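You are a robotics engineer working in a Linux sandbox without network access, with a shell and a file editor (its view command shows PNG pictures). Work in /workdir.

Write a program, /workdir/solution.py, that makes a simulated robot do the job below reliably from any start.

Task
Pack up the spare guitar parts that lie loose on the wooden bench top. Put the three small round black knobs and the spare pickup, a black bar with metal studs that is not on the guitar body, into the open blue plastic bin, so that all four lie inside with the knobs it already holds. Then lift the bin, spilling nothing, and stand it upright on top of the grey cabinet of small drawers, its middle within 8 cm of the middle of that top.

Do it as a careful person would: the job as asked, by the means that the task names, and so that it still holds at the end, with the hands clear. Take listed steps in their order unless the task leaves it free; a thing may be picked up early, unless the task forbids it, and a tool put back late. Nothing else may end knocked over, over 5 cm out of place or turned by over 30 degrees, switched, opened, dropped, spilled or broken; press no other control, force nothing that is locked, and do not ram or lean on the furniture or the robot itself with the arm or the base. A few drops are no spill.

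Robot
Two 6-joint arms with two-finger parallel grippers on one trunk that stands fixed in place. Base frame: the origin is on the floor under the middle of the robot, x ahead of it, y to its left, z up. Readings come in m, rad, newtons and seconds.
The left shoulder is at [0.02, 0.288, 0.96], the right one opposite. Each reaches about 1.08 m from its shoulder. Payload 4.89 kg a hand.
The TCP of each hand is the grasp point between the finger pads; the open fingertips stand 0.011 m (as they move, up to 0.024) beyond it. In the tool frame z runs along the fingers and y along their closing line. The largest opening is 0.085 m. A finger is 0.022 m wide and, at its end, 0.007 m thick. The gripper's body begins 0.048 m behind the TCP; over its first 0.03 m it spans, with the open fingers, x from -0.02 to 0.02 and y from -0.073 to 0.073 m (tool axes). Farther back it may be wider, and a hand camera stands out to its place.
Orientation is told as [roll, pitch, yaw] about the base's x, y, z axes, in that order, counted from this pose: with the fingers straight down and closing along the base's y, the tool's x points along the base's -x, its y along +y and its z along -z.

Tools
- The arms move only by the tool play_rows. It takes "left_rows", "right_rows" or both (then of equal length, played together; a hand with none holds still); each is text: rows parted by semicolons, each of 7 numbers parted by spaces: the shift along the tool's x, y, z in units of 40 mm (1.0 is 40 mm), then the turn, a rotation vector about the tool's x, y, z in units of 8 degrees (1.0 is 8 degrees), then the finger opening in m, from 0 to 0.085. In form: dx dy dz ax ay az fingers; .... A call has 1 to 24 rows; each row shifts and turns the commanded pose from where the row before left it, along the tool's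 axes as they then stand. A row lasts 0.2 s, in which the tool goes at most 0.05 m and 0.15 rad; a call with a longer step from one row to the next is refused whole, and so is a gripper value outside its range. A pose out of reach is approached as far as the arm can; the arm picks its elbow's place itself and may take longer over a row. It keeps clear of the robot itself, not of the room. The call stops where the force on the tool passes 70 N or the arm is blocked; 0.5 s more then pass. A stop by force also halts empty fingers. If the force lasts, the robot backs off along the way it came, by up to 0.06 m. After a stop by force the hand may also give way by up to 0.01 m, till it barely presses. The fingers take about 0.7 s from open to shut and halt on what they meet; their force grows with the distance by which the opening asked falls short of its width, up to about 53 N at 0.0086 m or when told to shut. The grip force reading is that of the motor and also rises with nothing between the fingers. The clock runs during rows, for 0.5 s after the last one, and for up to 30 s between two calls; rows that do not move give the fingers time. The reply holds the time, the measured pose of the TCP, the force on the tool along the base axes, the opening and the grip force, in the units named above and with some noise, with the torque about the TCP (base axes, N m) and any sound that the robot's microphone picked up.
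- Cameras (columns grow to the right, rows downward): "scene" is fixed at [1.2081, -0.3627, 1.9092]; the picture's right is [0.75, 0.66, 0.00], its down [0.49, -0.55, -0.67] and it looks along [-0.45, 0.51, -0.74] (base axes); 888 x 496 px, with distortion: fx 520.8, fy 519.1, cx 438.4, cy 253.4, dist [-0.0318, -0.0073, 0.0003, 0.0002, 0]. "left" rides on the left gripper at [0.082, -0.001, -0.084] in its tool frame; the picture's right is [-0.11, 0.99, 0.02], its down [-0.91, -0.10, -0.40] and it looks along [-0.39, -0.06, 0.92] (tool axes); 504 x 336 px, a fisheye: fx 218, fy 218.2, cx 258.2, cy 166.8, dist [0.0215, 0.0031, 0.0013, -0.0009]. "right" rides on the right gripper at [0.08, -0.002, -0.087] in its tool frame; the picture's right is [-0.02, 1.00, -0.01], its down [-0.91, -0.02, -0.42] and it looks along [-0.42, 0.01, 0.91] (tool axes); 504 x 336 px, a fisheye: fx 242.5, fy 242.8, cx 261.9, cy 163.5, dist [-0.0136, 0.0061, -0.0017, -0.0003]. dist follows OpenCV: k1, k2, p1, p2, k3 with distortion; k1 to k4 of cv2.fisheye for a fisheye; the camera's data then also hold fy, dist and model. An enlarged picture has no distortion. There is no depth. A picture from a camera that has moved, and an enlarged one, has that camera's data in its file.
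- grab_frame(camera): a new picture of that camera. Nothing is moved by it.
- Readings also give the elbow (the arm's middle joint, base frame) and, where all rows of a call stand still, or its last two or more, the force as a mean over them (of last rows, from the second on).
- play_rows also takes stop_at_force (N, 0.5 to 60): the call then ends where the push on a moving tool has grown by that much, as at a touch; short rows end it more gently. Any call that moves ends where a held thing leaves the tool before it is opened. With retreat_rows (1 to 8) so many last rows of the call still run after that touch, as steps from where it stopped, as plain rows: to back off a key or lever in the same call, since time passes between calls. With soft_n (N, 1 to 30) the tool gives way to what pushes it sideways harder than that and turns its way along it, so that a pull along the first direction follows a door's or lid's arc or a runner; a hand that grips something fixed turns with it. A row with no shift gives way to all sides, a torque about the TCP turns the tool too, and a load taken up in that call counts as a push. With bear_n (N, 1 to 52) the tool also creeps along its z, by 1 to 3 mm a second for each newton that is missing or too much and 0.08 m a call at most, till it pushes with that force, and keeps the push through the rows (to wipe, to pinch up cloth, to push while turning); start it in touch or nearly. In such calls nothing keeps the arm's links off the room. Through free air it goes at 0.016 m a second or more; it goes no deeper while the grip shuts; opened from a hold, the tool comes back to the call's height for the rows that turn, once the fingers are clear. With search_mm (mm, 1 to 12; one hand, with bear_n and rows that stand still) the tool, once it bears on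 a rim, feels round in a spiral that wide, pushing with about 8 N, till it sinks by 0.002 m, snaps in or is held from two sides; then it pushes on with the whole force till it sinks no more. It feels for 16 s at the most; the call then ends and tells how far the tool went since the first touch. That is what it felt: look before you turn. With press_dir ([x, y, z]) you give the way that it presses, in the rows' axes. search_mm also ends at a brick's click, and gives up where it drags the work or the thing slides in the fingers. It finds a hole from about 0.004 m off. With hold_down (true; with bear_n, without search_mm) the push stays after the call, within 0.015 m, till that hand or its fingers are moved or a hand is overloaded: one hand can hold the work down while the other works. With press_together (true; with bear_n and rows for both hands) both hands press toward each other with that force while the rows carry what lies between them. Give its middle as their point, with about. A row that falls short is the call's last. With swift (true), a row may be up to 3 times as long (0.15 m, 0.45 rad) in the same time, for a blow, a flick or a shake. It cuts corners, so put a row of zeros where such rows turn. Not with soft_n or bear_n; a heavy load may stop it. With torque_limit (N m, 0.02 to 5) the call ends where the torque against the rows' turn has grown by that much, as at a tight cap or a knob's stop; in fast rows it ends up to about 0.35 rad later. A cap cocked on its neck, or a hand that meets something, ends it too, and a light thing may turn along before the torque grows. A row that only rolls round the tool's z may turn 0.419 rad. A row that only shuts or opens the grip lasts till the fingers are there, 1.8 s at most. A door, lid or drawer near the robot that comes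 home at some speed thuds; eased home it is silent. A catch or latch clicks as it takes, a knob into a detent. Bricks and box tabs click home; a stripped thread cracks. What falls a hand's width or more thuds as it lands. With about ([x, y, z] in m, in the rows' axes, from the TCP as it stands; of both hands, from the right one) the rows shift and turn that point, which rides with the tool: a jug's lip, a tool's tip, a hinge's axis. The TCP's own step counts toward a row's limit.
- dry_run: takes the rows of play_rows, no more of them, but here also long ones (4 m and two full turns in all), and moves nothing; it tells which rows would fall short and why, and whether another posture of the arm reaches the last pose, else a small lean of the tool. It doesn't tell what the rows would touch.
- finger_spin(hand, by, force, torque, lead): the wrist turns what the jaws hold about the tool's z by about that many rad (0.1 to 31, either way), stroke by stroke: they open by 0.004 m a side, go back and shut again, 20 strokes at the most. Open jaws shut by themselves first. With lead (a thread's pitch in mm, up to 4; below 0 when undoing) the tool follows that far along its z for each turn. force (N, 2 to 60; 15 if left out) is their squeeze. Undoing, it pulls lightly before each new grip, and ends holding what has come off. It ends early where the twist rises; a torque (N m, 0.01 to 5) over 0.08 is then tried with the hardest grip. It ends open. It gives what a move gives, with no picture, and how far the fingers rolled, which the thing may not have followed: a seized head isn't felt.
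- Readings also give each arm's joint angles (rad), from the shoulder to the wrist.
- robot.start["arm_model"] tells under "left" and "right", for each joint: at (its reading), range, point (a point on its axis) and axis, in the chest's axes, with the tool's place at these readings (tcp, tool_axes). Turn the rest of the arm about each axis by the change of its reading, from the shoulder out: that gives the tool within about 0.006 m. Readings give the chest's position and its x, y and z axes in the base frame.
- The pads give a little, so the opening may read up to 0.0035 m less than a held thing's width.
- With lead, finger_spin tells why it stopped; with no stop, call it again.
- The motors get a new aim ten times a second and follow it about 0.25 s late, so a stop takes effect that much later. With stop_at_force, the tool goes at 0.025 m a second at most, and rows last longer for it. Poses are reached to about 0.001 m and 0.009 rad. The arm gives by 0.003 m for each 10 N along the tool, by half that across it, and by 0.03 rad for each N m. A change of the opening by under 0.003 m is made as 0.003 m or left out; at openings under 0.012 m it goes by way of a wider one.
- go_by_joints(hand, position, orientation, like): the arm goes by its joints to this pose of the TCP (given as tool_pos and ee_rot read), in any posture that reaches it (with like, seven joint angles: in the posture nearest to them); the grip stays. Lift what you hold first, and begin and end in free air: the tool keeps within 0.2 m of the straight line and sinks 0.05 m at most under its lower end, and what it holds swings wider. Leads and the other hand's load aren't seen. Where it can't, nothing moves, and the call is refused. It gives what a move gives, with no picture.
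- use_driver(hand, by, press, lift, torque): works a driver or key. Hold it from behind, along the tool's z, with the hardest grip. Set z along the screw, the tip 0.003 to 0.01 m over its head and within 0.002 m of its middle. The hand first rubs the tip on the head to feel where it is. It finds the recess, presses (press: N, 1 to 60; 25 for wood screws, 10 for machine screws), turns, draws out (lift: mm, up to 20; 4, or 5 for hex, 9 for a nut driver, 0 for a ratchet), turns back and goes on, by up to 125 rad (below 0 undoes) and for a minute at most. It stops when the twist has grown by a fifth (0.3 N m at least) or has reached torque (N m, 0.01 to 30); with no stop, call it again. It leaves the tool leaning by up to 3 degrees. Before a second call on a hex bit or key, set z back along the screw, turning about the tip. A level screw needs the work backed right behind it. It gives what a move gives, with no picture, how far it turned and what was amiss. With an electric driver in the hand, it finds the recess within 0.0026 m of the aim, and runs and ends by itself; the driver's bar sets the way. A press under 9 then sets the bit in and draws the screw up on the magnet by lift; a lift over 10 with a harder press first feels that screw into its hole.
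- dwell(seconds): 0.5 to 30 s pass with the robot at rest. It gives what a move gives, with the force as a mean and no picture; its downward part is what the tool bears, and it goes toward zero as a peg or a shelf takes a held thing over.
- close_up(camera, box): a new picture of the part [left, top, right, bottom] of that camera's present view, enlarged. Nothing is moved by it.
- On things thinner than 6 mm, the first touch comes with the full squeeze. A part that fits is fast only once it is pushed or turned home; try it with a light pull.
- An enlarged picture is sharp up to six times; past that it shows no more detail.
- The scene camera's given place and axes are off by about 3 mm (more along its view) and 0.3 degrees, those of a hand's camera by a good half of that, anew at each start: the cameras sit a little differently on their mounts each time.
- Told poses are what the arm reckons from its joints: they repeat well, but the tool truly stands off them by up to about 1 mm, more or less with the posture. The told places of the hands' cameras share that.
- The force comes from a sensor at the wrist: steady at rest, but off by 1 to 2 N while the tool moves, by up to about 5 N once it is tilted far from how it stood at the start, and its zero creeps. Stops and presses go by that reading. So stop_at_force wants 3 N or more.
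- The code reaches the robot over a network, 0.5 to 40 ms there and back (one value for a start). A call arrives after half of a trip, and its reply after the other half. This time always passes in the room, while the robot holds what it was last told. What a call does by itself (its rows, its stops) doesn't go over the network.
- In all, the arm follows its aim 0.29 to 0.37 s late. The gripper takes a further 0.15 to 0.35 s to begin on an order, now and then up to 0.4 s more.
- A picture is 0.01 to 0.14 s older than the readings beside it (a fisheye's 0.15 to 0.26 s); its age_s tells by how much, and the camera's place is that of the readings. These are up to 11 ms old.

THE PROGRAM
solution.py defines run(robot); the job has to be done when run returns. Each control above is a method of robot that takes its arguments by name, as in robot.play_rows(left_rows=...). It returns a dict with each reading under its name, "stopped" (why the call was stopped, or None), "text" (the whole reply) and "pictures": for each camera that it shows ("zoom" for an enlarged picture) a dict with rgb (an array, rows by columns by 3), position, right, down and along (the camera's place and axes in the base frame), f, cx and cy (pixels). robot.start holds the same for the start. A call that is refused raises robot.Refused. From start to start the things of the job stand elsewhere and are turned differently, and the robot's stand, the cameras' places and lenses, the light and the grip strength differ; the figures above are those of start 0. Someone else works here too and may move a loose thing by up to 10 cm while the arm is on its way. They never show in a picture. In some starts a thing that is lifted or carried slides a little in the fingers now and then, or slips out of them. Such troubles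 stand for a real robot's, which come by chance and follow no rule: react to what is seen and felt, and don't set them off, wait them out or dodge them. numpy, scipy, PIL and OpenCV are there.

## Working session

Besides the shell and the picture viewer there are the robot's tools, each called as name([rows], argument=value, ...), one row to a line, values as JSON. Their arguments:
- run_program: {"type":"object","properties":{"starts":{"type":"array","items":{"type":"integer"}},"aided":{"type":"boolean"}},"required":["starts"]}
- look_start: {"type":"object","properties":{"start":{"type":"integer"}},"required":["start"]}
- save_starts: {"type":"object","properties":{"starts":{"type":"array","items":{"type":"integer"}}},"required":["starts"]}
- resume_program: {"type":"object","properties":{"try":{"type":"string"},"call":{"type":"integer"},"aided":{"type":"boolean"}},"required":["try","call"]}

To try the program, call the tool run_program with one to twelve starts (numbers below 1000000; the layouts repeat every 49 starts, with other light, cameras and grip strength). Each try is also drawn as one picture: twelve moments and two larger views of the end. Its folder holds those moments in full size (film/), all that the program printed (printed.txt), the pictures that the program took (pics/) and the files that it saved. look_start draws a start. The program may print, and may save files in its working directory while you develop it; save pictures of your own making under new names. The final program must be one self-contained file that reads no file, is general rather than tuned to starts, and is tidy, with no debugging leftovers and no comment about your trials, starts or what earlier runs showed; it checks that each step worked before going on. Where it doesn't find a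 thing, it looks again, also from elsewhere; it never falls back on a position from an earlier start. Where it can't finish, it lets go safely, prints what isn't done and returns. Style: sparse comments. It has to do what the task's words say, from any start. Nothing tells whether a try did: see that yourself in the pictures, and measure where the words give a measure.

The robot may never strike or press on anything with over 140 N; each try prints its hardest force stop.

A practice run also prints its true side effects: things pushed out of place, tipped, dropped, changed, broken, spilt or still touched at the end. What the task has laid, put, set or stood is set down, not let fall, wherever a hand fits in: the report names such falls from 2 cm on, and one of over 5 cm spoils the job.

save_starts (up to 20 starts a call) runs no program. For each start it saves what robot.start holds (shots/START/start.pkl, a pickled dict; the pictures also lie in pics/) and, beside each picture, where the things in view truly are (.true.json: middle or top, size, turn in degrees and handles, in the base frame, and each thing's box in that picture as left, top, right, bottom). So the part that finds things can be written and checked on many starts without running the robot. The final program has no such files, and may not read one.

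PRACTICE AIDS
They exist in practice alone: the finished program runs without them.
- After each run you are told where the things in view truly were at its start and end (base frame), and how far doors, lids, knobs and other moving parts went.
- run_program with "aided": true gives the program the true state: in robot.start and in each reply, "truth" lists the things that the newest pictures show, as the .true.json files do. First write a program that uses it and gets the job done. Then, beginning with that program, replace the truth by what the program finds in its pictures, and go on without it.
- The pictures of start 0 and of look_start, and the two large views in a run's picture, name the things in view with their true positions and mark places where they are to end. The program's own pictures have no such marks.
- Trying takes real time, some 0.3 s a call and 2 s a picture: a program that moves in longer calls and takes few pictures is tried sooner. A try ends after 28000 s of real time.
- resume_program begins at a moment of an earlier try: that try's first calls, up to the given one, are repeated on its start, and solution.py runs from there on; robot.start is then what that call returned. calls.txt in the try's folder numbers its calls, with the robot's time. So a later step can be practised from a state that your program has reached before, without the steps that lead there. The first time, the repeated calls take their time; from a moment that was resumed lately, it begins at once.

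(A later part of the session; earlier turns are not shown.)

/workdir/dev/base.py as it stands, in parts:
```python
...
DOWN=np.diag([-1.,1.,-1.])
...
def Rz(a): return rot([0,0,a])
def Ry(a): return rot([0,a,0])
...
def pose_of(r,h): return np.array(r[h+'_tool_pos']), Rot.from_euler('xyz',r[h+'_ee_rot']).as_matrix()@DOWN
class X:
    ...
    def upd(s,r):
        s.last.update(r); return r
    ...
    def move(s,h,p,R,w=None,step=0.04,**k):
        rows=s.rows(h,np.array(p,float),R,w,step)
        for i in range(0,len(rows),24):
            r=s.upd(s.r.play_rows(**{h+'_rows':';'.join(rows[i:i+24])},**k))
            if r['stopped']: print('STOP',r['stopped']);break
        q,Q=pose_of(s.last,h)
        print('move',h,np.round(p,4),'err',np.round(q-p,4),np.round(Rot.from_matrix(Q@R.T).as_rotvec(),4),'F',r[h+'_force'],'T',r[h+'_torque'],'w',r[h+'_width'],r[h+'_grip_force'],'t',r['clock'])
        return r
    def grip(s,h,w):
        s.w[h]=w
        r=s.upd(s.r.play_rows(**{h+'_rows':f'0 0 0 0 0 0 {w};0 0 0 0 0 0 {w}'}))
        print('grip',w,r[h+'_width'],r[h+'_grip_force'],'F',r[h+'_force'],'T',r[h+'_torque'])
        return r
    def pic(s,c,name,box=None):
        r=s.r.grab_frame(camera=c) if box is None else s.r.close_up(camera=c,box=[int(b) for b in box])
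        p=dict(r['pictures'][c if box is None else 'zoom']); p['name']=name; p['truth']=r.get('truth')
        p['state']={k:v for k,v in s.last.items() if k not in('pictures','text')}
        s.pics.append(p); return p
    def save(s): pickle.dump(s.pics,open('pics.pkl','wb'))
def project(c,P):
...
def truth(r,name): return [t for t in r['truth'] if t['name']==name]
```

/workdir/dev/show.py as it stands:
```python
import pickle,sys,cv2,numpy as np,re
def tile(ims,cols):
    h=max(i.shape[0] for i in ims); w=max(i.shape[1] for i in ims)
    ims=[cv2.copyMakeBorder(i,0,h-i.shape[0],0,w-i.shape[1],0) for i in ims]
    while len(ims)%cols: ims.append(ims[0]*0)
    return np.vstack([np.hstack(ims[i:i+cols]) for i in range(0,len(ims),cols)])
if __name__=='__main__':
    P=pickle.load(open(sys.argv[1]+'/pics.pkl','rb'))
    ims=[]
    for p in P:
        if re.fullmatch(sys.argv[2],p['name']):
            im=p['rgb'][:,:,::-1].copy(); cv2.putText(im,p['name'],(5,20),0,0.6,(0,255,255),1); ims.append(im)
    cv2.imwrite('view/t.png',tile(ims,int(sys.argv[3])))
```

View /workdir/view/t.png

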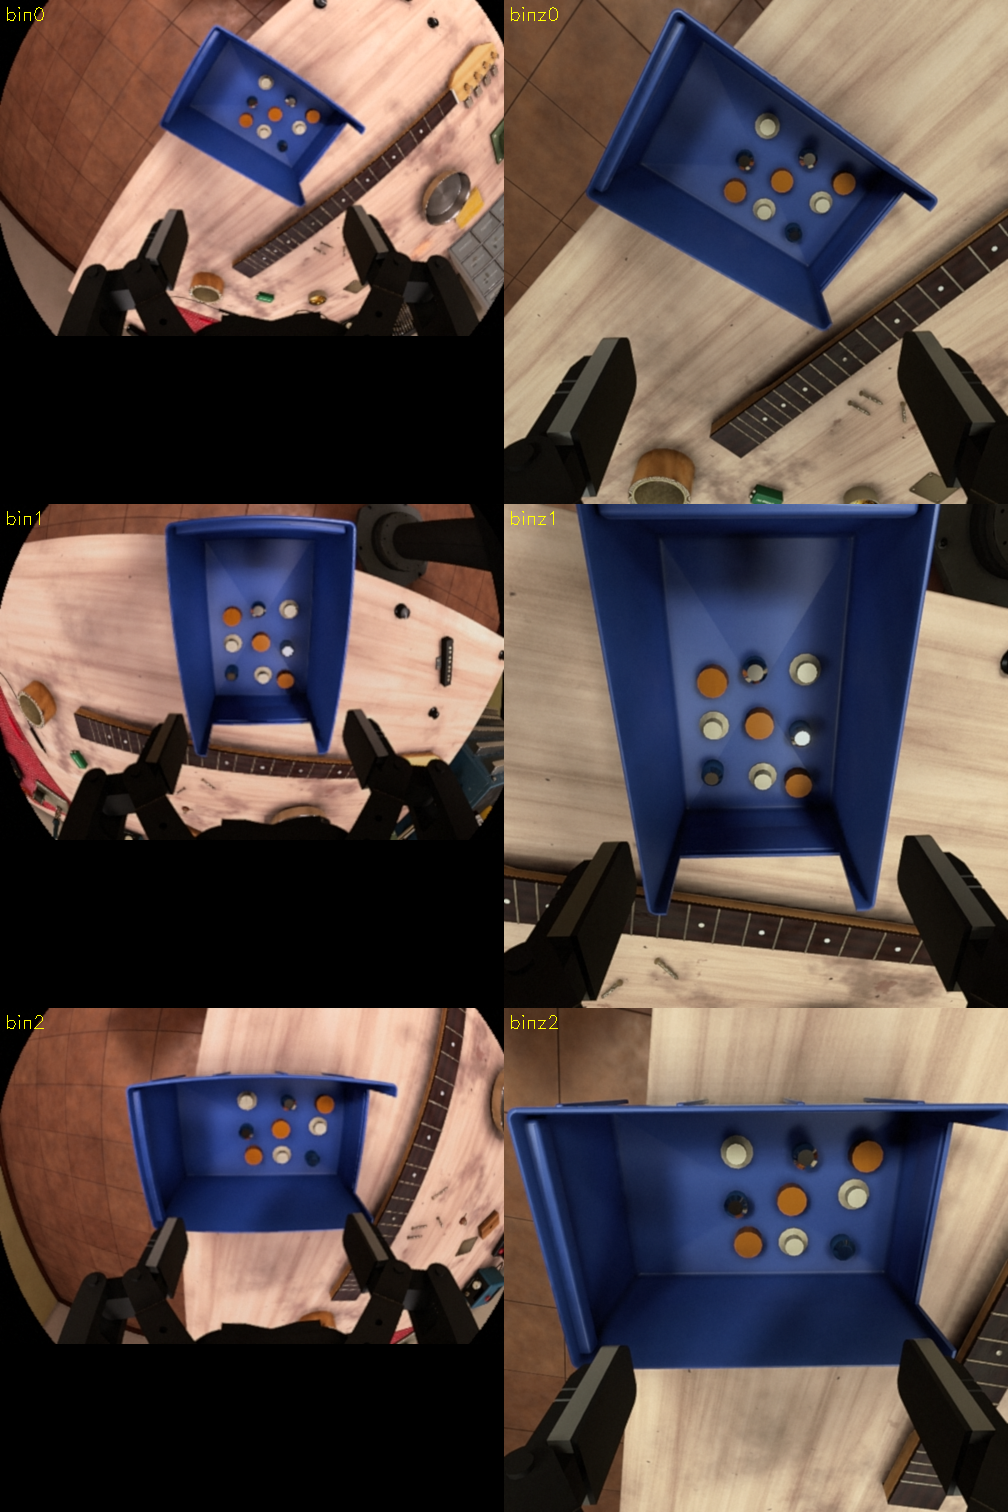

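```bash
cd /workdir; cat > dev/g1.py <<'E'
import sys; sys.path.insert(0,'dev')
from base import *; from show import tile
P=pickle.load(open('runs/003_start0/pics.pkl','rb'))
ims=[]
for p in P:
    if p['name'].startswith('gz'):
        q,R=pose_of(p['state'],'right')
        # rectify on plane y=q_y
        s=0.0005
        xs=np.arange(-0.14,0.14,s); zs=np.arange(0.22,-0.04,-s)
        G=q+np.stack([np.broadcast_to(xs[None],(len(zs),len(xs))),np.zeros((len(zs),len(xs))),np.broadcast_to(zs[:,None],(len(zs),len(xs)))],-1)
        uv=project(p,G).astype(np.float32)
        im=cv2.remap(p['rgb'][:,:,::-1],uv[...,0],uv[...,1],cv2.INTER_CUBIC)
        im=(255*(im/255.)**0.55).astype(np.uint8)
        o=im.copy()
        for x in np.arange(-0.14,0.14,0.02): cv2.line(o,(int((x+0.14)/s),0),(int((x+0.14)/s),999),(0,255,0),1)
        for z in np.arange(0.22,-0.04,-0.02): cv2.line(o,(0,int((0.22-z)/s)),(999,int((0.22-z)/s)),(0,255,0),1)
        im=cv2.addWeighted(im,0.8,o,0.2,0)
        cv2.circle(im,(280,440),3,(0,0,255),-1)
        print(p['position']-q)
        ims.append(im)
cv2.imwrite('view/t.png',tile(ims,3))
names={}
for p in P:
    for t in p['truth']: names[t['name']]=t
for t in names.values(): print(t)
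E
python3 dev/g1.py
```

```text
[-0.0205  0.4306  0.1407]
[-0.0205  0.4305  0.1407]
[-0.0211  0.4309  0.1409]
[-0.0202  0.4301  0.1408]
[-0.0209  0.4309  0.1409]
[-0.0209  0.4308  0.1409]
{'name': 'control knob', 'centre': [0.506, -0.1, 0.838], 'size': [0.023, 0.023, 0.016], 'yaw': 62.0, 'tilt': 0, 'foot_top_z': [0.831, 0.846]}
{'name': 'knob bin', 'centre': [0.687, -0.197, 0.892], 'size': [0.146, 0.229, 0.122], 'yaw': 146.0, 'tilt': 0, 'foot_top_z': [0.831, 0.952], 'handles': [[0.75, -0.105, 0.894]]}
{'name': 'spare pickup', 'centre': [0.46, 0.029, 0.839], 'size': [0.092, 0.029, 0.018], 'yaw': 74.0, 'tilt': 0, 'foot_top_z': [0.831, 0.848]}
{'name': 'parts cabinet top', 'top': [1.024, 0.577, 1.123], 'size': [0.378, 0.144], 'yaw': -46.0}
{'name': 'skirted knob', 'centre': [0.725, -0.134, 0.841], 'size': [0.024, 0.024, 0.014], 'yaw': -167.0, 'tilt': 0, 'foot_top_z': [0.834, 0.848]}
{'name': 'dome knob', 'centre': [0.757, -0.164, 0.844], 'size': [0.019, 0.019, 0.019], 'yaw': 146.0, 'tilt': 0, 'foot_top_z': [0.834, 0.853]}
{'name': 'barrel knob', 'centre': [0.703, -0.113, 0.841], 'size': [0.024, 0.024, 0.013], 'yaw': -120.0, 'tilt': 0, 'foot_top_z': [0.834, 0.847]}
{'name': 'bass neck', 'centre': [0.787, 0.034, 0.85], 'size': [0.81, 0.07, 0.04], 'yaw': -46.0, 'tilt': 0, 'foot_top_z': [0.83, 0.87]}
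```

View /workdir/view/t.png

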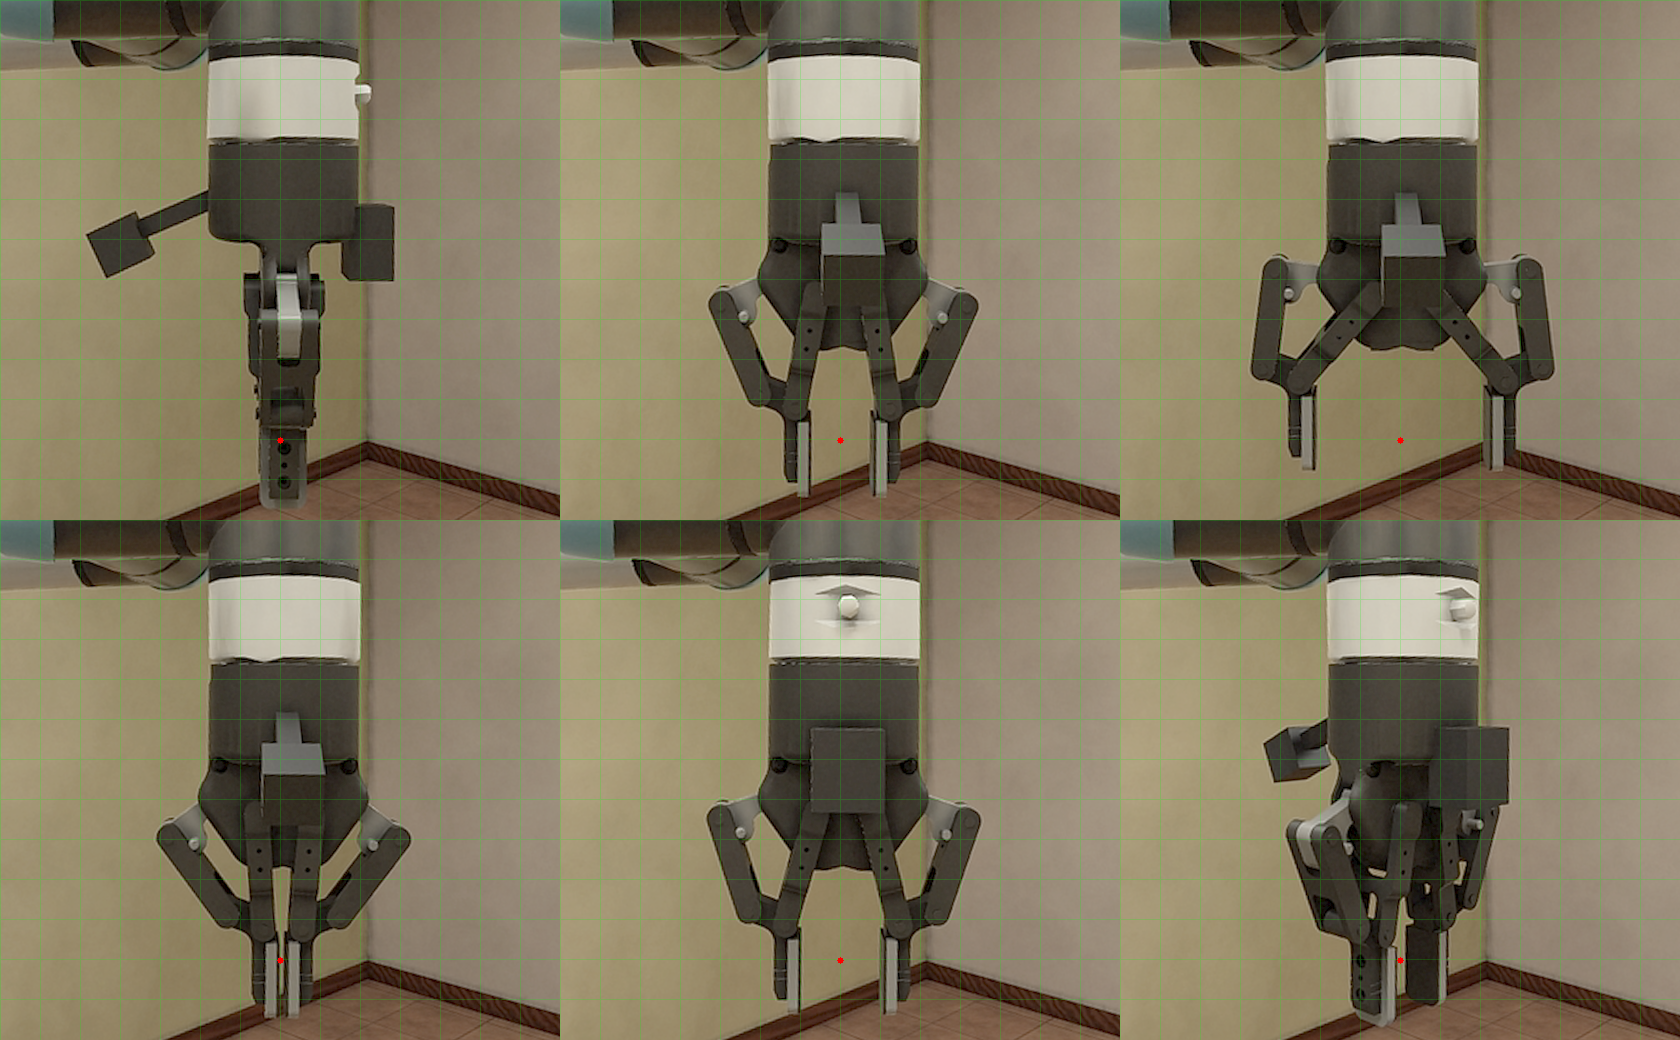

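```bash
cd /workdir; cat > dev/e2.py <<'E'
def tool(az,tilt,spin=0): return Rz(np.radians(az))@Ry(-np.radians(tilt))@Rz(np.radians(spin))@DOWN
def run(robot):
    x=X(robot)
    b=truth(robot.start,'knob bin')[0]
    cab=truth(robot.start,'parts cabinet top')[0]
    for i,(p,az,t) in enumerate([([0.5,0.45,1.35],20,60),([0.62,0.1,1.35],50,60),([0.75,0.45,1.35],25,30)]):
        x.move('left',p,tool(az,t)); x.pic('left',f'c{i}'); x.pic('left',f'cz{i}',[110,30,400,270])
    x.move('left',[0.4,0.4,1.3],DOWN)
    def frame():
        b=truth(x.last,'knob bin')[0]; a=np.radians(b['yaw']-90)
        return np.array(b['centre']),np.array([np.cos(a),np.sin(a),0]),np.array([-np.sin(a),np.cos(a),0]),b
    def report(n):
        p=x.pic('scene',n,[130,250,450,495]); x.last['truth']=p['truth']
        print(n,truth(x.last,'knob bin'))
    c,f,l,b=frame(); Z=np.array([0,0,1.])
    az=b['yaw']-90
    x.move('right',c+Z*0.2,tool(az,0))
    x.move('right',c+Z*0.12-f*0.03,tool(az-180,15)); x.pic('right','bz0',[130,50,390,270])
    x.move('right',c+Z*0.12-f*0.03,tool(az-90,0))
    x.move('right',c+Z*0.1-f*0.11+l*0.1,tool(az-90,35)); x.pic('right','bz1',[130,50,390,270])
    for name,off,taz,tilt,dep in [('back55',(-0.113,0),-90,55,0.008),('side0',(0,0.07),0,0,0.012),('side40',(-0.04,0.07),0,45,0.008)]:
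        c,f,l,b=frame(); az=b['yaw']-90
        g=c+f*off[0]+l*off[1]; g[2]=b['foot_top_z'][1]-dep
        R=tool(az+taz,tilt)
        x.move('right',g+Z*0.08,R,0.05); x.grip('right',0.05)
        x.move('right',g,R,stop_at_force=10)
        x.grip('right',0.0); report(name+'g')
        x.move('right',g+Z*0.05,R,step=0.01); x.grip('right',0.0); report(name+'up')
        x.move('right',g+Z*0.15,R,step=0.03); x.upd(robot.dwell(seconds=15)); report(name+'up2')
        x.move('right',g+Z*0.03,R,step=0.03)
        x.move('right',g,R,step=0.01)
        x.grip('right',0.05)
        x.move('right',g+Z*0.08,R); report(name+'end')
    x.save()
E
cat dev/base.py dev/e2.py > solution.py
```

```text
(no output)
```

run_program(starts=[0], aided=true)

```text
start 0: the program ran to its end; ended at 131 s after 65 calls; force stops 0; side effects: none; picture: runs/004_start0/film.png
truly, at the start (base frame, m): control knob middle [0.504, 0.131, 0.838], turned -131.0 degrees; knob bin middle [0.687, -0.197, 0.892], turned 146.0 degrees; control knob middle [0.281, 0.133, 0.838], turned 166.0 degrees; control knob middle [0.506, -0.1, 0.838], turned 62.0 degrees; spare pickup middle [0.46, 0.029, 0.839], turned 74.0 degrees; parts cabinet top top [1.024, 0.577, 1.123], turned -46.0 degrees
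truly, at the end (base frame, m): control knob middle [0.504, 0.131, 0.838], turned -131.0 degrees; knob bin middle [0.685, -0.195, 0.892], turned 146.0 degrees; control knob middle [0.281, 0.133, 0.838], turned 166.0 degrees; control knob middle [0.506, -0.1, 0.838], turned 62.0 degrees; spare pickup middle [0.46, 0.029, 0.839], turned 74.0 degrees; parts cabinet top top [1.024, 0.577, 1.123], turned -46.0 degrees; skirted knob middle [0.645, -0.188, 0.841], turned 162.0 degrees; dome knob middle [0.677, -0.212, 0.844], turned 115.0 degrees; dome knob middle [0.676, -0.148, 0.844], turned 21.0 degrees; barrel knob middle [0.698, -0.174, 0.841], turned -26.0 degrees; barrel knob middle [0.708, -0.222, 0.841], turned 68.0 degrees; barrel knob middle [0.701, -0.11, 0.841], turned -120.0 degrees; skirted knob middle [0.731, -0.192, 0.841], turned -73.0 degrees; skirted knob middle [0.724, -0.131, 0.841], turned -167.0 degrees; dome knob middle [0.757, -0.161, 0.844], turned 146.0 degrees; cap middle [0.452, 0.633, 1.056], turned -7.0 degrees
truly, parts that move: winder crank turns from 0 (shut) to 360 (open) degrees: 0 at the start, 0 to 0 on the way, 0 at the end; top left parts cabinet drawer slides from 0 (shut) to 122 (open) mm: 0 at the start, 0 to 0 on the way, 0 at the end; top second parts cabinet drawer slides from 0 (shut) to 122 (open) mm: 0 at the start, 0 to 0 on the way, 0 at the end; winder bobbin turns from 0 (shut) to 360 (open) degrees: 0 at the start, 0 to 0 on the way, 0 at the end; top third parts cabinet drawer slides from 0 (shut) to 122 (open) mm: 0 at the start, 0 to 0 on the way, 0 at the end
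t 92.6
grip 0.05 0.0505 0.0 F [0.4, 0.2, -0.2] T [-0.05, 0.06, 0.0]
move right [ 0.627  -0.1569  1.02  ] err [ 0.0014 -0.0007 -0.002 ] [0.0042 0.0152 0.0016] F [0.3, 0.1, -0.8] T [-0.04, 0.05, 0.02] w 0.0505 0.1 t 96.0
side0end [{'name': 'knob bin', 'centre': [0.685, -0.195, 0.892], 'size': [0.146, 0.229, 0.122], 'yaw': 146.0, 'tilt': 0, 'foot_top_z': [0.831, 0.952], 'handles': [[0.747, -0.102, 0.894]]}]
move right [ 0.6046 -0.189   1.024 ] err [ 0.0003 -0.0008  0.0004] [ 0.0021  0.0003 -0.003 ] F [-0.8, -1.8, -1.6] T [0.28, -0.07, 0.1] w 0.0505 0.1 t 98.1
grip 0.05 0.0505 0.1 F [-0.4, -2.2, -1.4] T [0.3, -0.03, 0.15]
move right [ 0.6046 -0.189   0.944 ] err [ 0.     -0.0002  0.    ] [0.0029 0.0015 0.0064] F [-0.5, -1.7, -1.5] T [0.25, -0.04, 0.11] w 0.0505 0.1 t 103.1
grip 0.0 0.0032 47.7 F [0.1, -1.9, -0.5] T [0.01, -0.41, 0.13]
side40g [{'name': 'knob bin', 'centre': [0.686, -0.195, 0.892], 'size': [0.146, 0.229, 0.122], 'yaw': 146.0, 'tilt': 0, 'foot_top_z': [0.831, 0.953], 'handles': [[0.748, -0.103, 0.894]]}]
move right [ 0.6046 -0.189   0.994 ] err [ 0.0006 -0.0003 -0.0007] [ 0.0036  0.0078 -0.0039] F [-0.5, -2.0, -5.1] T [0.31, 0.2, 0.11] w 0.0027 47.7 t 106.8
grip 0.0 0.0027 48.2 F [-0.4, -2.1, -5.2] T [0.34, 0.22, 0.14]
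side40up [{'name': 'knob bin', 'centre': [0.685, -0.195, 0.938], 'size': [0.146, 0.229, 0.122], 'yaw': 146.0, 'tilt': 2, 'foot_top_z': [0.874, 1.002], 'handles': [[0.747, -0.103, 0.939]]}]
move right [ 0.6046 -0.189   1.094 ] err [-0.0005 -0.0003  0.0006] [-0.0036  0.0007 -0.0028] F [-0.4, -2.1, -4.9] T [0.3, 0.23, 0.15] w 0.0027 47.6 t 109.5
side40up2 [{'name': 'knob bin', 'centre': [0.684, -0.195, 1.04], 'size': [0.146, 0.229, 0.122], 'yaw': 146.0, 'tilt': 2, 'foot_top_z': [0.976, 1.103], 'handles': [[0.747, -0.103, 1.041]]}]
move right [ 0.6046 -0.189   0.974 ] err [ 0.      0.0007 -0.0002] [0.0017 0.0014 0.0037] F [-0.9, -2.4, -4.5] T [0.3, 0.22, 0.12] w 0.0027 47.9 t 126.7
move right [ 0.6046 -0.189   0.944 ] err [-0.0002  0.0004  0.0011] [-0.0061 -0.0121  0.0022] F [-0.1, -2.4, -2.3] T [0.25, 0.0, 0.11] w 0.0027 48.6 t 128.0
grip 0.05 0.05 0.1 F [-0.6, -2.2, -1.2] T [0.28, -0.04, 0.13]
move right [ 0.6046 -0.189   1.024 ] err [ 0.0004 -0.0019 -0.0017] [ 0.0064  0.0136 -0.0016] F [-0.6, -1.6, -1.4] T [0.24, -0.02, 0.09] w 0.05 0.1 t 131.3
side40end [{'name': 'knob bin', 'centre': [0.685, -0.195, 0.892], 'size': [0.146, 0.229, 0.122], 'yaw': 146.0, 'tilt': 0, 'foot_top_z': [0.831, 0.952], 'handles': [[0.748, -0.102, 0.894]]}]
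```

```bash
cd /workdir; sed -e "s/'name': 'knob bin', //; s/'size': [^]]*\], //" runs/004_start0/printed.txt | head -36; python3 dev/show.py runs/004_start0 'c.*|bz.*' 3
```

```text
move left [0.5  0.45 1.35] err [-0.0001  0.      0.    ] [-0.0007  0.0021 -0.0031] F [-1.4, -0.9, 1.2] T [-0.19, -0.03, 0.09] w 0.0853 0.0 t 2.7
move left [0.62 0.1  1.35] err [-0.0266  0.0799 -0.0001] [ 0.0027  0.0002 -0.1222] F [-0.4, 0.2, 1.1] T [-0.3, -0.02, -0.02] w 0.0853 0.1 t 5.2
move left [0.75 0.45 1.35] err [-0.0009  0.0001 -0.0005] [-0.003  -0.0018 -0.0003] F [-1.2, -0.8, 0.4] T [-0.03, -0.17, 0.03] w 0.0853 0.1 t 7.5
move left [0.4 0.4 1.3] err [-0.0002 -0.0004  0.0001] [-0.003 -0.005  0.002] F [0.3, 0.1, 0.1] T [0.01, 0.05, 0.02] w 0.0853 0.0 t 10.1
move right [ 0.687 -0.197  1.092] err [ 0.0006 -0.0001  0.0004] [-0.0033 -0.0014 -0.0004] F [0.0, 0.4, 0.5] T [-0.05, 0.0, 0.01] w 0.0853 0.1 t 13.0
move right [ 0.6702 -0.2219  1.012 ] err [-0.0003 -0.     -0.0001] [ 0.0015 -0.001   0.0002] F [0.2, 1.3, 0.3] T [-0.15, 0.02, 0.01] w 0.0853 0.2 t 19.7
move right [ 0.6702 -0.2219  1.012 ] err [-0.0007 -0.0001  0.0004] [0.0053 0.0025 0.0014] F [-0.4, 0.1, -0.2] T [-0.01, -0.04, 0.01] w 0.0853 0.0 t 23.2
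move right [ 0.5426 -0.2323  0.992 ] err [ 0.0003  0.0001 -0.001 ] [ 0.0005 -0.0065 -0.0027] F [0.6, -1.7, 1.0] T [0.21, 0.18, 0.06] w 0.0853 0.1 t 25.1
move right [ 0.6238 -0.2907  1.024 ] err [-0.0001  0.0004  0.    ] [ 0.0005  0.008  -0.0003] F [0.5, -2.3, 1.1] T [0.19, 0.2, 0.16] w 0.0505 0.1 t 26.4
grip 0.05 0.0505 0.1 F [-0.3, -2.4, 1.0] T [0.21, 0.13, 0.23]
move right [ 0.6238 -0.2907  0.944 ] err [ 0.0004  0.0006 -0.0001] [-0.0002  0.0049 -0.0007] F [0.2, -2.2, 2.1] T [0.26, 0.26, 0.19] w 0.0505 0.1 t 31.4
grip 0.0 0.0032 47.6 F [1.6, -2.6, 2.6] T [0.79, 0.18, -0.02]
back55g [{'centre': [0.687, -0.197, 0.892], 'yaw': 146.0, 'tilt': 0, 'foot_top_z': [0.831, 0.953], 'handles': [[0.75, -0.104, 0.894]]}]
move right [ 0.6238 -0.2907  0.994 ] err [-0.0008  0.0017 -0.0006] [-0.0165  0.0071  0.006 ] F [0.4, -2.3, -1.8] T [-0.08, 0.43, 0.16] w 0.0027 48.0 t 35.2
grip 0.0 0.0032 48.2 F [0.5, -2.2, -1.9] T [-0.11, 0.43, 0.15]
back55up [{'centre': [0.683, -0.197, 0.936], 'yaw': 146.0, 'tilt': 3, 'foot_top_z': [0.868, 1.003], 'handles': [[0.745, -0.104, 0.932]]}]
move right [ 0.6238 -0.2907  1.094 ] err [-0.0001 -0.0008 -0.0001] [ 0.0042 -0.003  -0.0012] F [0.9, -2.6, -1.9] T [-0.08, 0.46, 0.18] w 0.0032 48.4 t 37.8
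back55up2 [{'centre': [0.684, -0.198, 1.038], 'yaw': 146.0, 'tilt': 2, 'foot_top_z': [0.974, 1.103], 'handles': [[0.747, -0.106, 1.037]]}]
move right [ 0.6238 -0.2907  0.974 ] err [-0.0001  0.0003 -0.0008] [-0.0034  0.0022 -0.0023] F [0.3, -2.6, -1.1] T [-0.01, 0.51, 0.21] w 0.0032 48.6 t 54.8
move right [ 0.6238 -0.2907  0.944 ] err [0.0001 0.0004 0.0014] [ 0.0156 -0.0097 -0.0014] F [0.4, -2.8, 2.4] T [0.57, 0.42, 0.19] w 0.0027 48.3 t 56.1
grip 0.05 0.0505 0.1 F [0.5, -2.3, 1.8] T [0.25, 0.28, 0.17]
move right [ 0.6238 -0.2907  1.024 ] err [-0.0001 -0.0003 -0.0005] [ 0.002  0.001 -0.002] F [0.3, -2.4, 1.8] T [0.25, 0.25, 0.19] w 0.0505 0.1 t 59.0
back55end [{'centre': [0.685, -0.196, 0.892], 'yaw': 146.0, 'tilt': 0, 'foot_top_z': [0.831, 0.952], 'handles': [[0.748, -0.104, 0.894]]}]
move right [ 0.627  -0.1569  1.02  ] err [-0.0008  0.0002 -0.0002] [-0.0011 -0.0053  0.0036] F [0.2, 0.1, -0.1] T [-0.01, 0.03, 0.02] w 0.0505 0.1 t 62.8
grip 0.05 0.0505 0.1 F [0.2, -0.3, 0.3] T [0.03, 0.04, 0.01]
move right [ 0.627  -0.1569  0.94  ] err [-0.0001 -0.0001 -0.0003] [-0.0011 -0.0053  0.0016] F [0.2, 0.1, 0.3] T [-0.02, 0.04, 0.01] w 0.0505 0.1 t 67.7
grip 0.0 0.0027 48.4 F [0.2, -0.4, 0.3] T [-0.21, -0.3, -0.03]
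side0g [{'centre': [0.686, -0.197, 0.892], 'yaw': 146.0, 'tilt': 0, 'foot_top_z': [0.831, 0.953], 'handles': [[0.748, -0.104, 0.894]]}]
move right [ 0.627  -0.1569  0.99  ] err [ 0.0007 -0.0005 -0.0003] [ 0.0051  0.0111 -0.0004] F [0.0, 0.2, -3.6] T [0.05, 0.21, 0.02] w 0.0027 48.0 t 71.5
grip 0.0 0.0027 48.0 F [0.0, 0.0, -3.3] T [0.1, 0.2, 0.01]
side0up [{'centre': [0.685, -0.196, 0.938], 'yaw': 146.0, 'tilt': 2, 'foot_top_z': [0.874, 1.003], 'handles': [[0.747, -0.104, 0.94]]}]
move right [ 0.627  -0.1569  1.09  ] err [-0.0003  0.0001 -0.0003] [ 0.0017 -0.0011 -0.0004] F [-0.3, 0.2, -3.0] T [0.07, 0.17, 0.01] w 0.0027 48.1 t 74.1
side0up2 [{'centre': [0.685, -0.196, 1.039], 'yaw': 146.0, 'tilt': 2, 'foot_top_z': [0.976, 1.102], 'handles': [[0.747, -0.103, 1.041]]}]
move right [ 0.627  -0.1569  0.97  ] err [ 0.     -0.0004  0.0005] [-0.0019 -0.0011 -0.0004] F [0.2, 0.0, -2.8] T [0.11, 0.24, 0.02] w 0.0027 48.0 t 91.1
move right [ 0.627  -0.1569  0.94  ] err [-0.0003  0.0011  0.0017] [-0.0039 -0.0094  0.0016] F [-0.7, 0.9, 1.7] T [-0.11, -0.28, 0.05] w 0.0027 48.5 t 92.6
grip 0.05 0.0505 0.0 F [0.4, 0.2, -0.2] T [-0.05, 0.06, 0.0]
```

View /workdir/view/t.png

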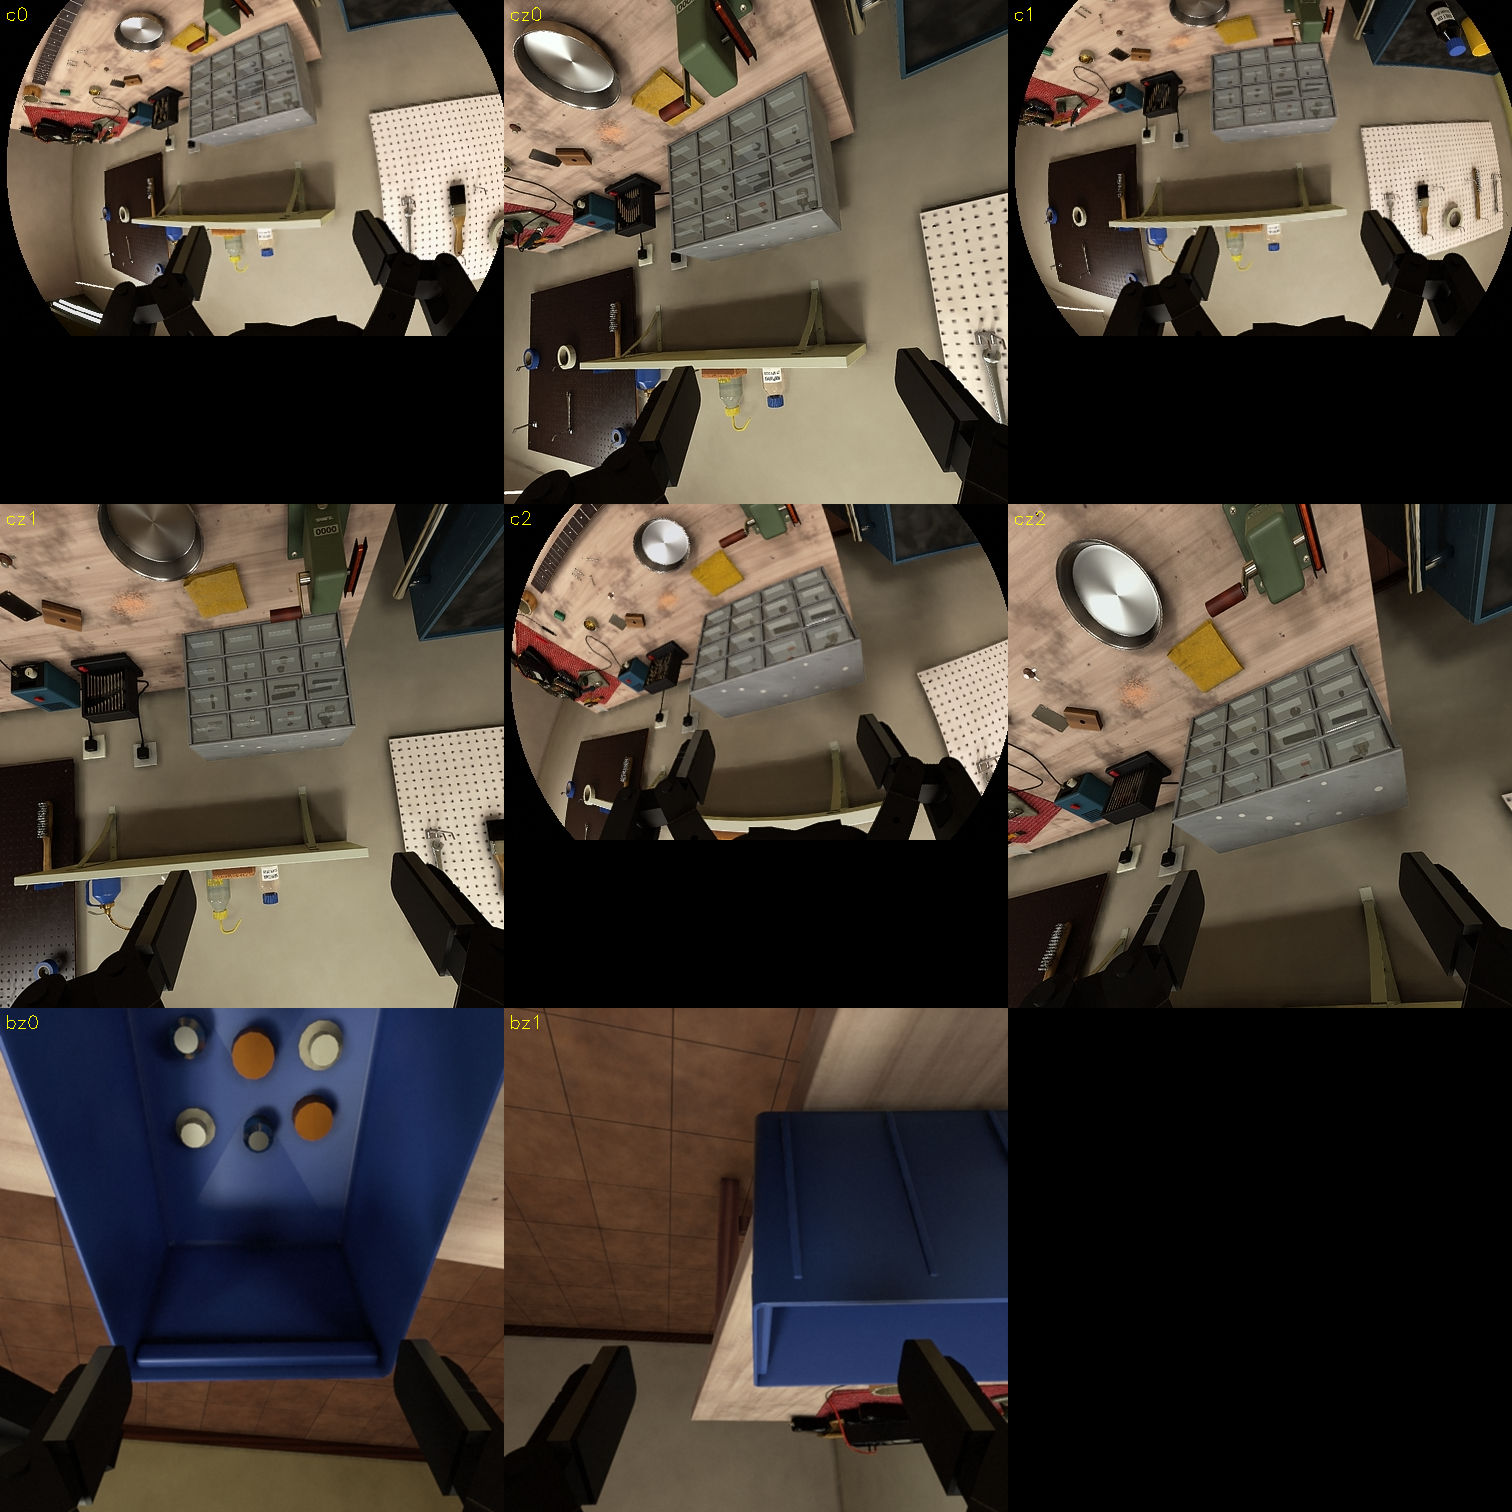

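```bash
cd /workdir; cat > dev/g2.py <<'E'
import sys; sys.path.insert(0,'dev')
from base import *; from show import tile
import json
P={p['name']:p for p in pickle.load(open('runs/004_start0/pics.pkl','rb'))}
def tri(obs):
    A=np.zeros((3,3));b=np.zeros(3)
    for n,u,v in obs:
        c=P[n]; d=c['along']+c['right']*(u-c['cx'])/c['f']+c['down']*(v-c['cy'])/c['f']; d/=np.linalg.norm(d)
        M=np.eye(3)-np.outer(d,d); A+=M; b+=M@c['position']
    return np.linalg.solve(A,b)
C=np.array([1.024,0.577,1.123]); R=Rz(np.radians(-46))
for n,o in dict(shelf=[('cz0',341,349),('cz1',368,343)],brk=[('cz0',312,282),('cz1',302,283),('cz2',358,383)],shelfR=[('cz0',77,362),('cz1',15,373)],
   sock=[('cz0',141,254),('cz1',94,243),('cz2',120,355)],cabFL=[('cz0',324,216),('cz1',355,221),('cz2',396,245)],cabFR=[('cz0',169,252),('cz1',189,241),('cz2',164,320)],
   cabBL=[('cz0',337,229),('cz1',348,237),('cz2',400,302)],cabBR=[('cz0',198,260),('cz1',203,255),('cz2',211,349)],footL=[('cz0',303,72),('cz2',345,141)],
   winder=[('cz0',216,88),('cz1',326,103),('cz2',280,90)]).items():
    print(n,np.round((tri(o)-C)@R,3))
# top-down maps in the cabinet frame
ims=[]
for s in [0,2,4,6,7,10,15,17,19,25,27,35]:
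    d=pickle.load(open(f'shots/{s}/start.pkl','rb')); th=json.load(open(f'shots/{s}/pics/000_scene.true.json'))['things']
    cab=[t for t in th if 'cabinet' in t['name']][0]; z=[t for t in th if 'bin' in t['name']][0]['foot_top_z'][0]
    k=cab['size'][0]/0.41
    u,n=np.meshgrid(np.arange(-0.5,0.9,0.003),np.arange(0.2,-1.0,-0.003))
    G=np.stack([u*k,n*k,0*u],-1)@Rz(np.radians(cab['yaw'])).T+cab['top']; G[...,2]=z
    c=d['pictures']['scene']; uv=project(c,G).astype(np.float32)
    ims.append(cv2.remap(c['rgb'][:,:,::-1],uv[...,0],uv[...,1],cv2.INTER_LINEAR))
cv2.imwrite('view/t.png',tile(ims,4))
A={}
for s in range(39):
    th=json.load(open(f'shots/{s}/pics/000_scene.true.json'))['things']
    cab=[t for t in th if 'cabinet' in t['name']][0]; k=cab['size'][0]/0.41
    for t in th+[dict(name='lbase',centre=[0.06,0.42,0.96]),dict(name='rbase',centre=[0.06,-0.42,0.96])]:
        if 'centre' in t: A.setdefault(t['name'],[]).append((np.array(t['centre'])-cab['top'])@Rz(np.radians(cab['yaw']))/k)
for n,v in A.items(): print(n,len(v),np.min(v,0).round(3),np.max(v,0).round(3))
E
python3 dev/g2.py
```

```text
shelf [-0.197 -0.036  0.264]
brk [-0.083  0.2    0.089]
shelfR [ 0.699 -0.017  0.274]
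sock [ 0.625  0.194 -0.127]
cabFL [-0.199 -0.067 -0.002]
cabFR [ 0.196 -0.068 -0.004]
cabBL [-0.201  0.063 -0.002]
cabBR [ 0.2    0.065 -0.003]
footL [-0.197 -0.077 -0.286]
winder [-0.117 -0.261 -0.152]
control knob 117 [-0.254 -0.937 -0.309] [ 0.151 -0.465 -0.308]
knob bin 39 [ 0.125 -0.884 -0.252] [ 0.488 -0.742 -0.25 ]
spare pickup 39 [-0.075 -0.93  -0.308] [ 0.187 -0.699 -0.307]
lbase 39 [-0.637 -0.907 -0.281] [-0.457 -0.77  -0.109]
rbase 39 [-0.536 -1.684 -0.281] [ 0.186 -1.379 -0.109]
```

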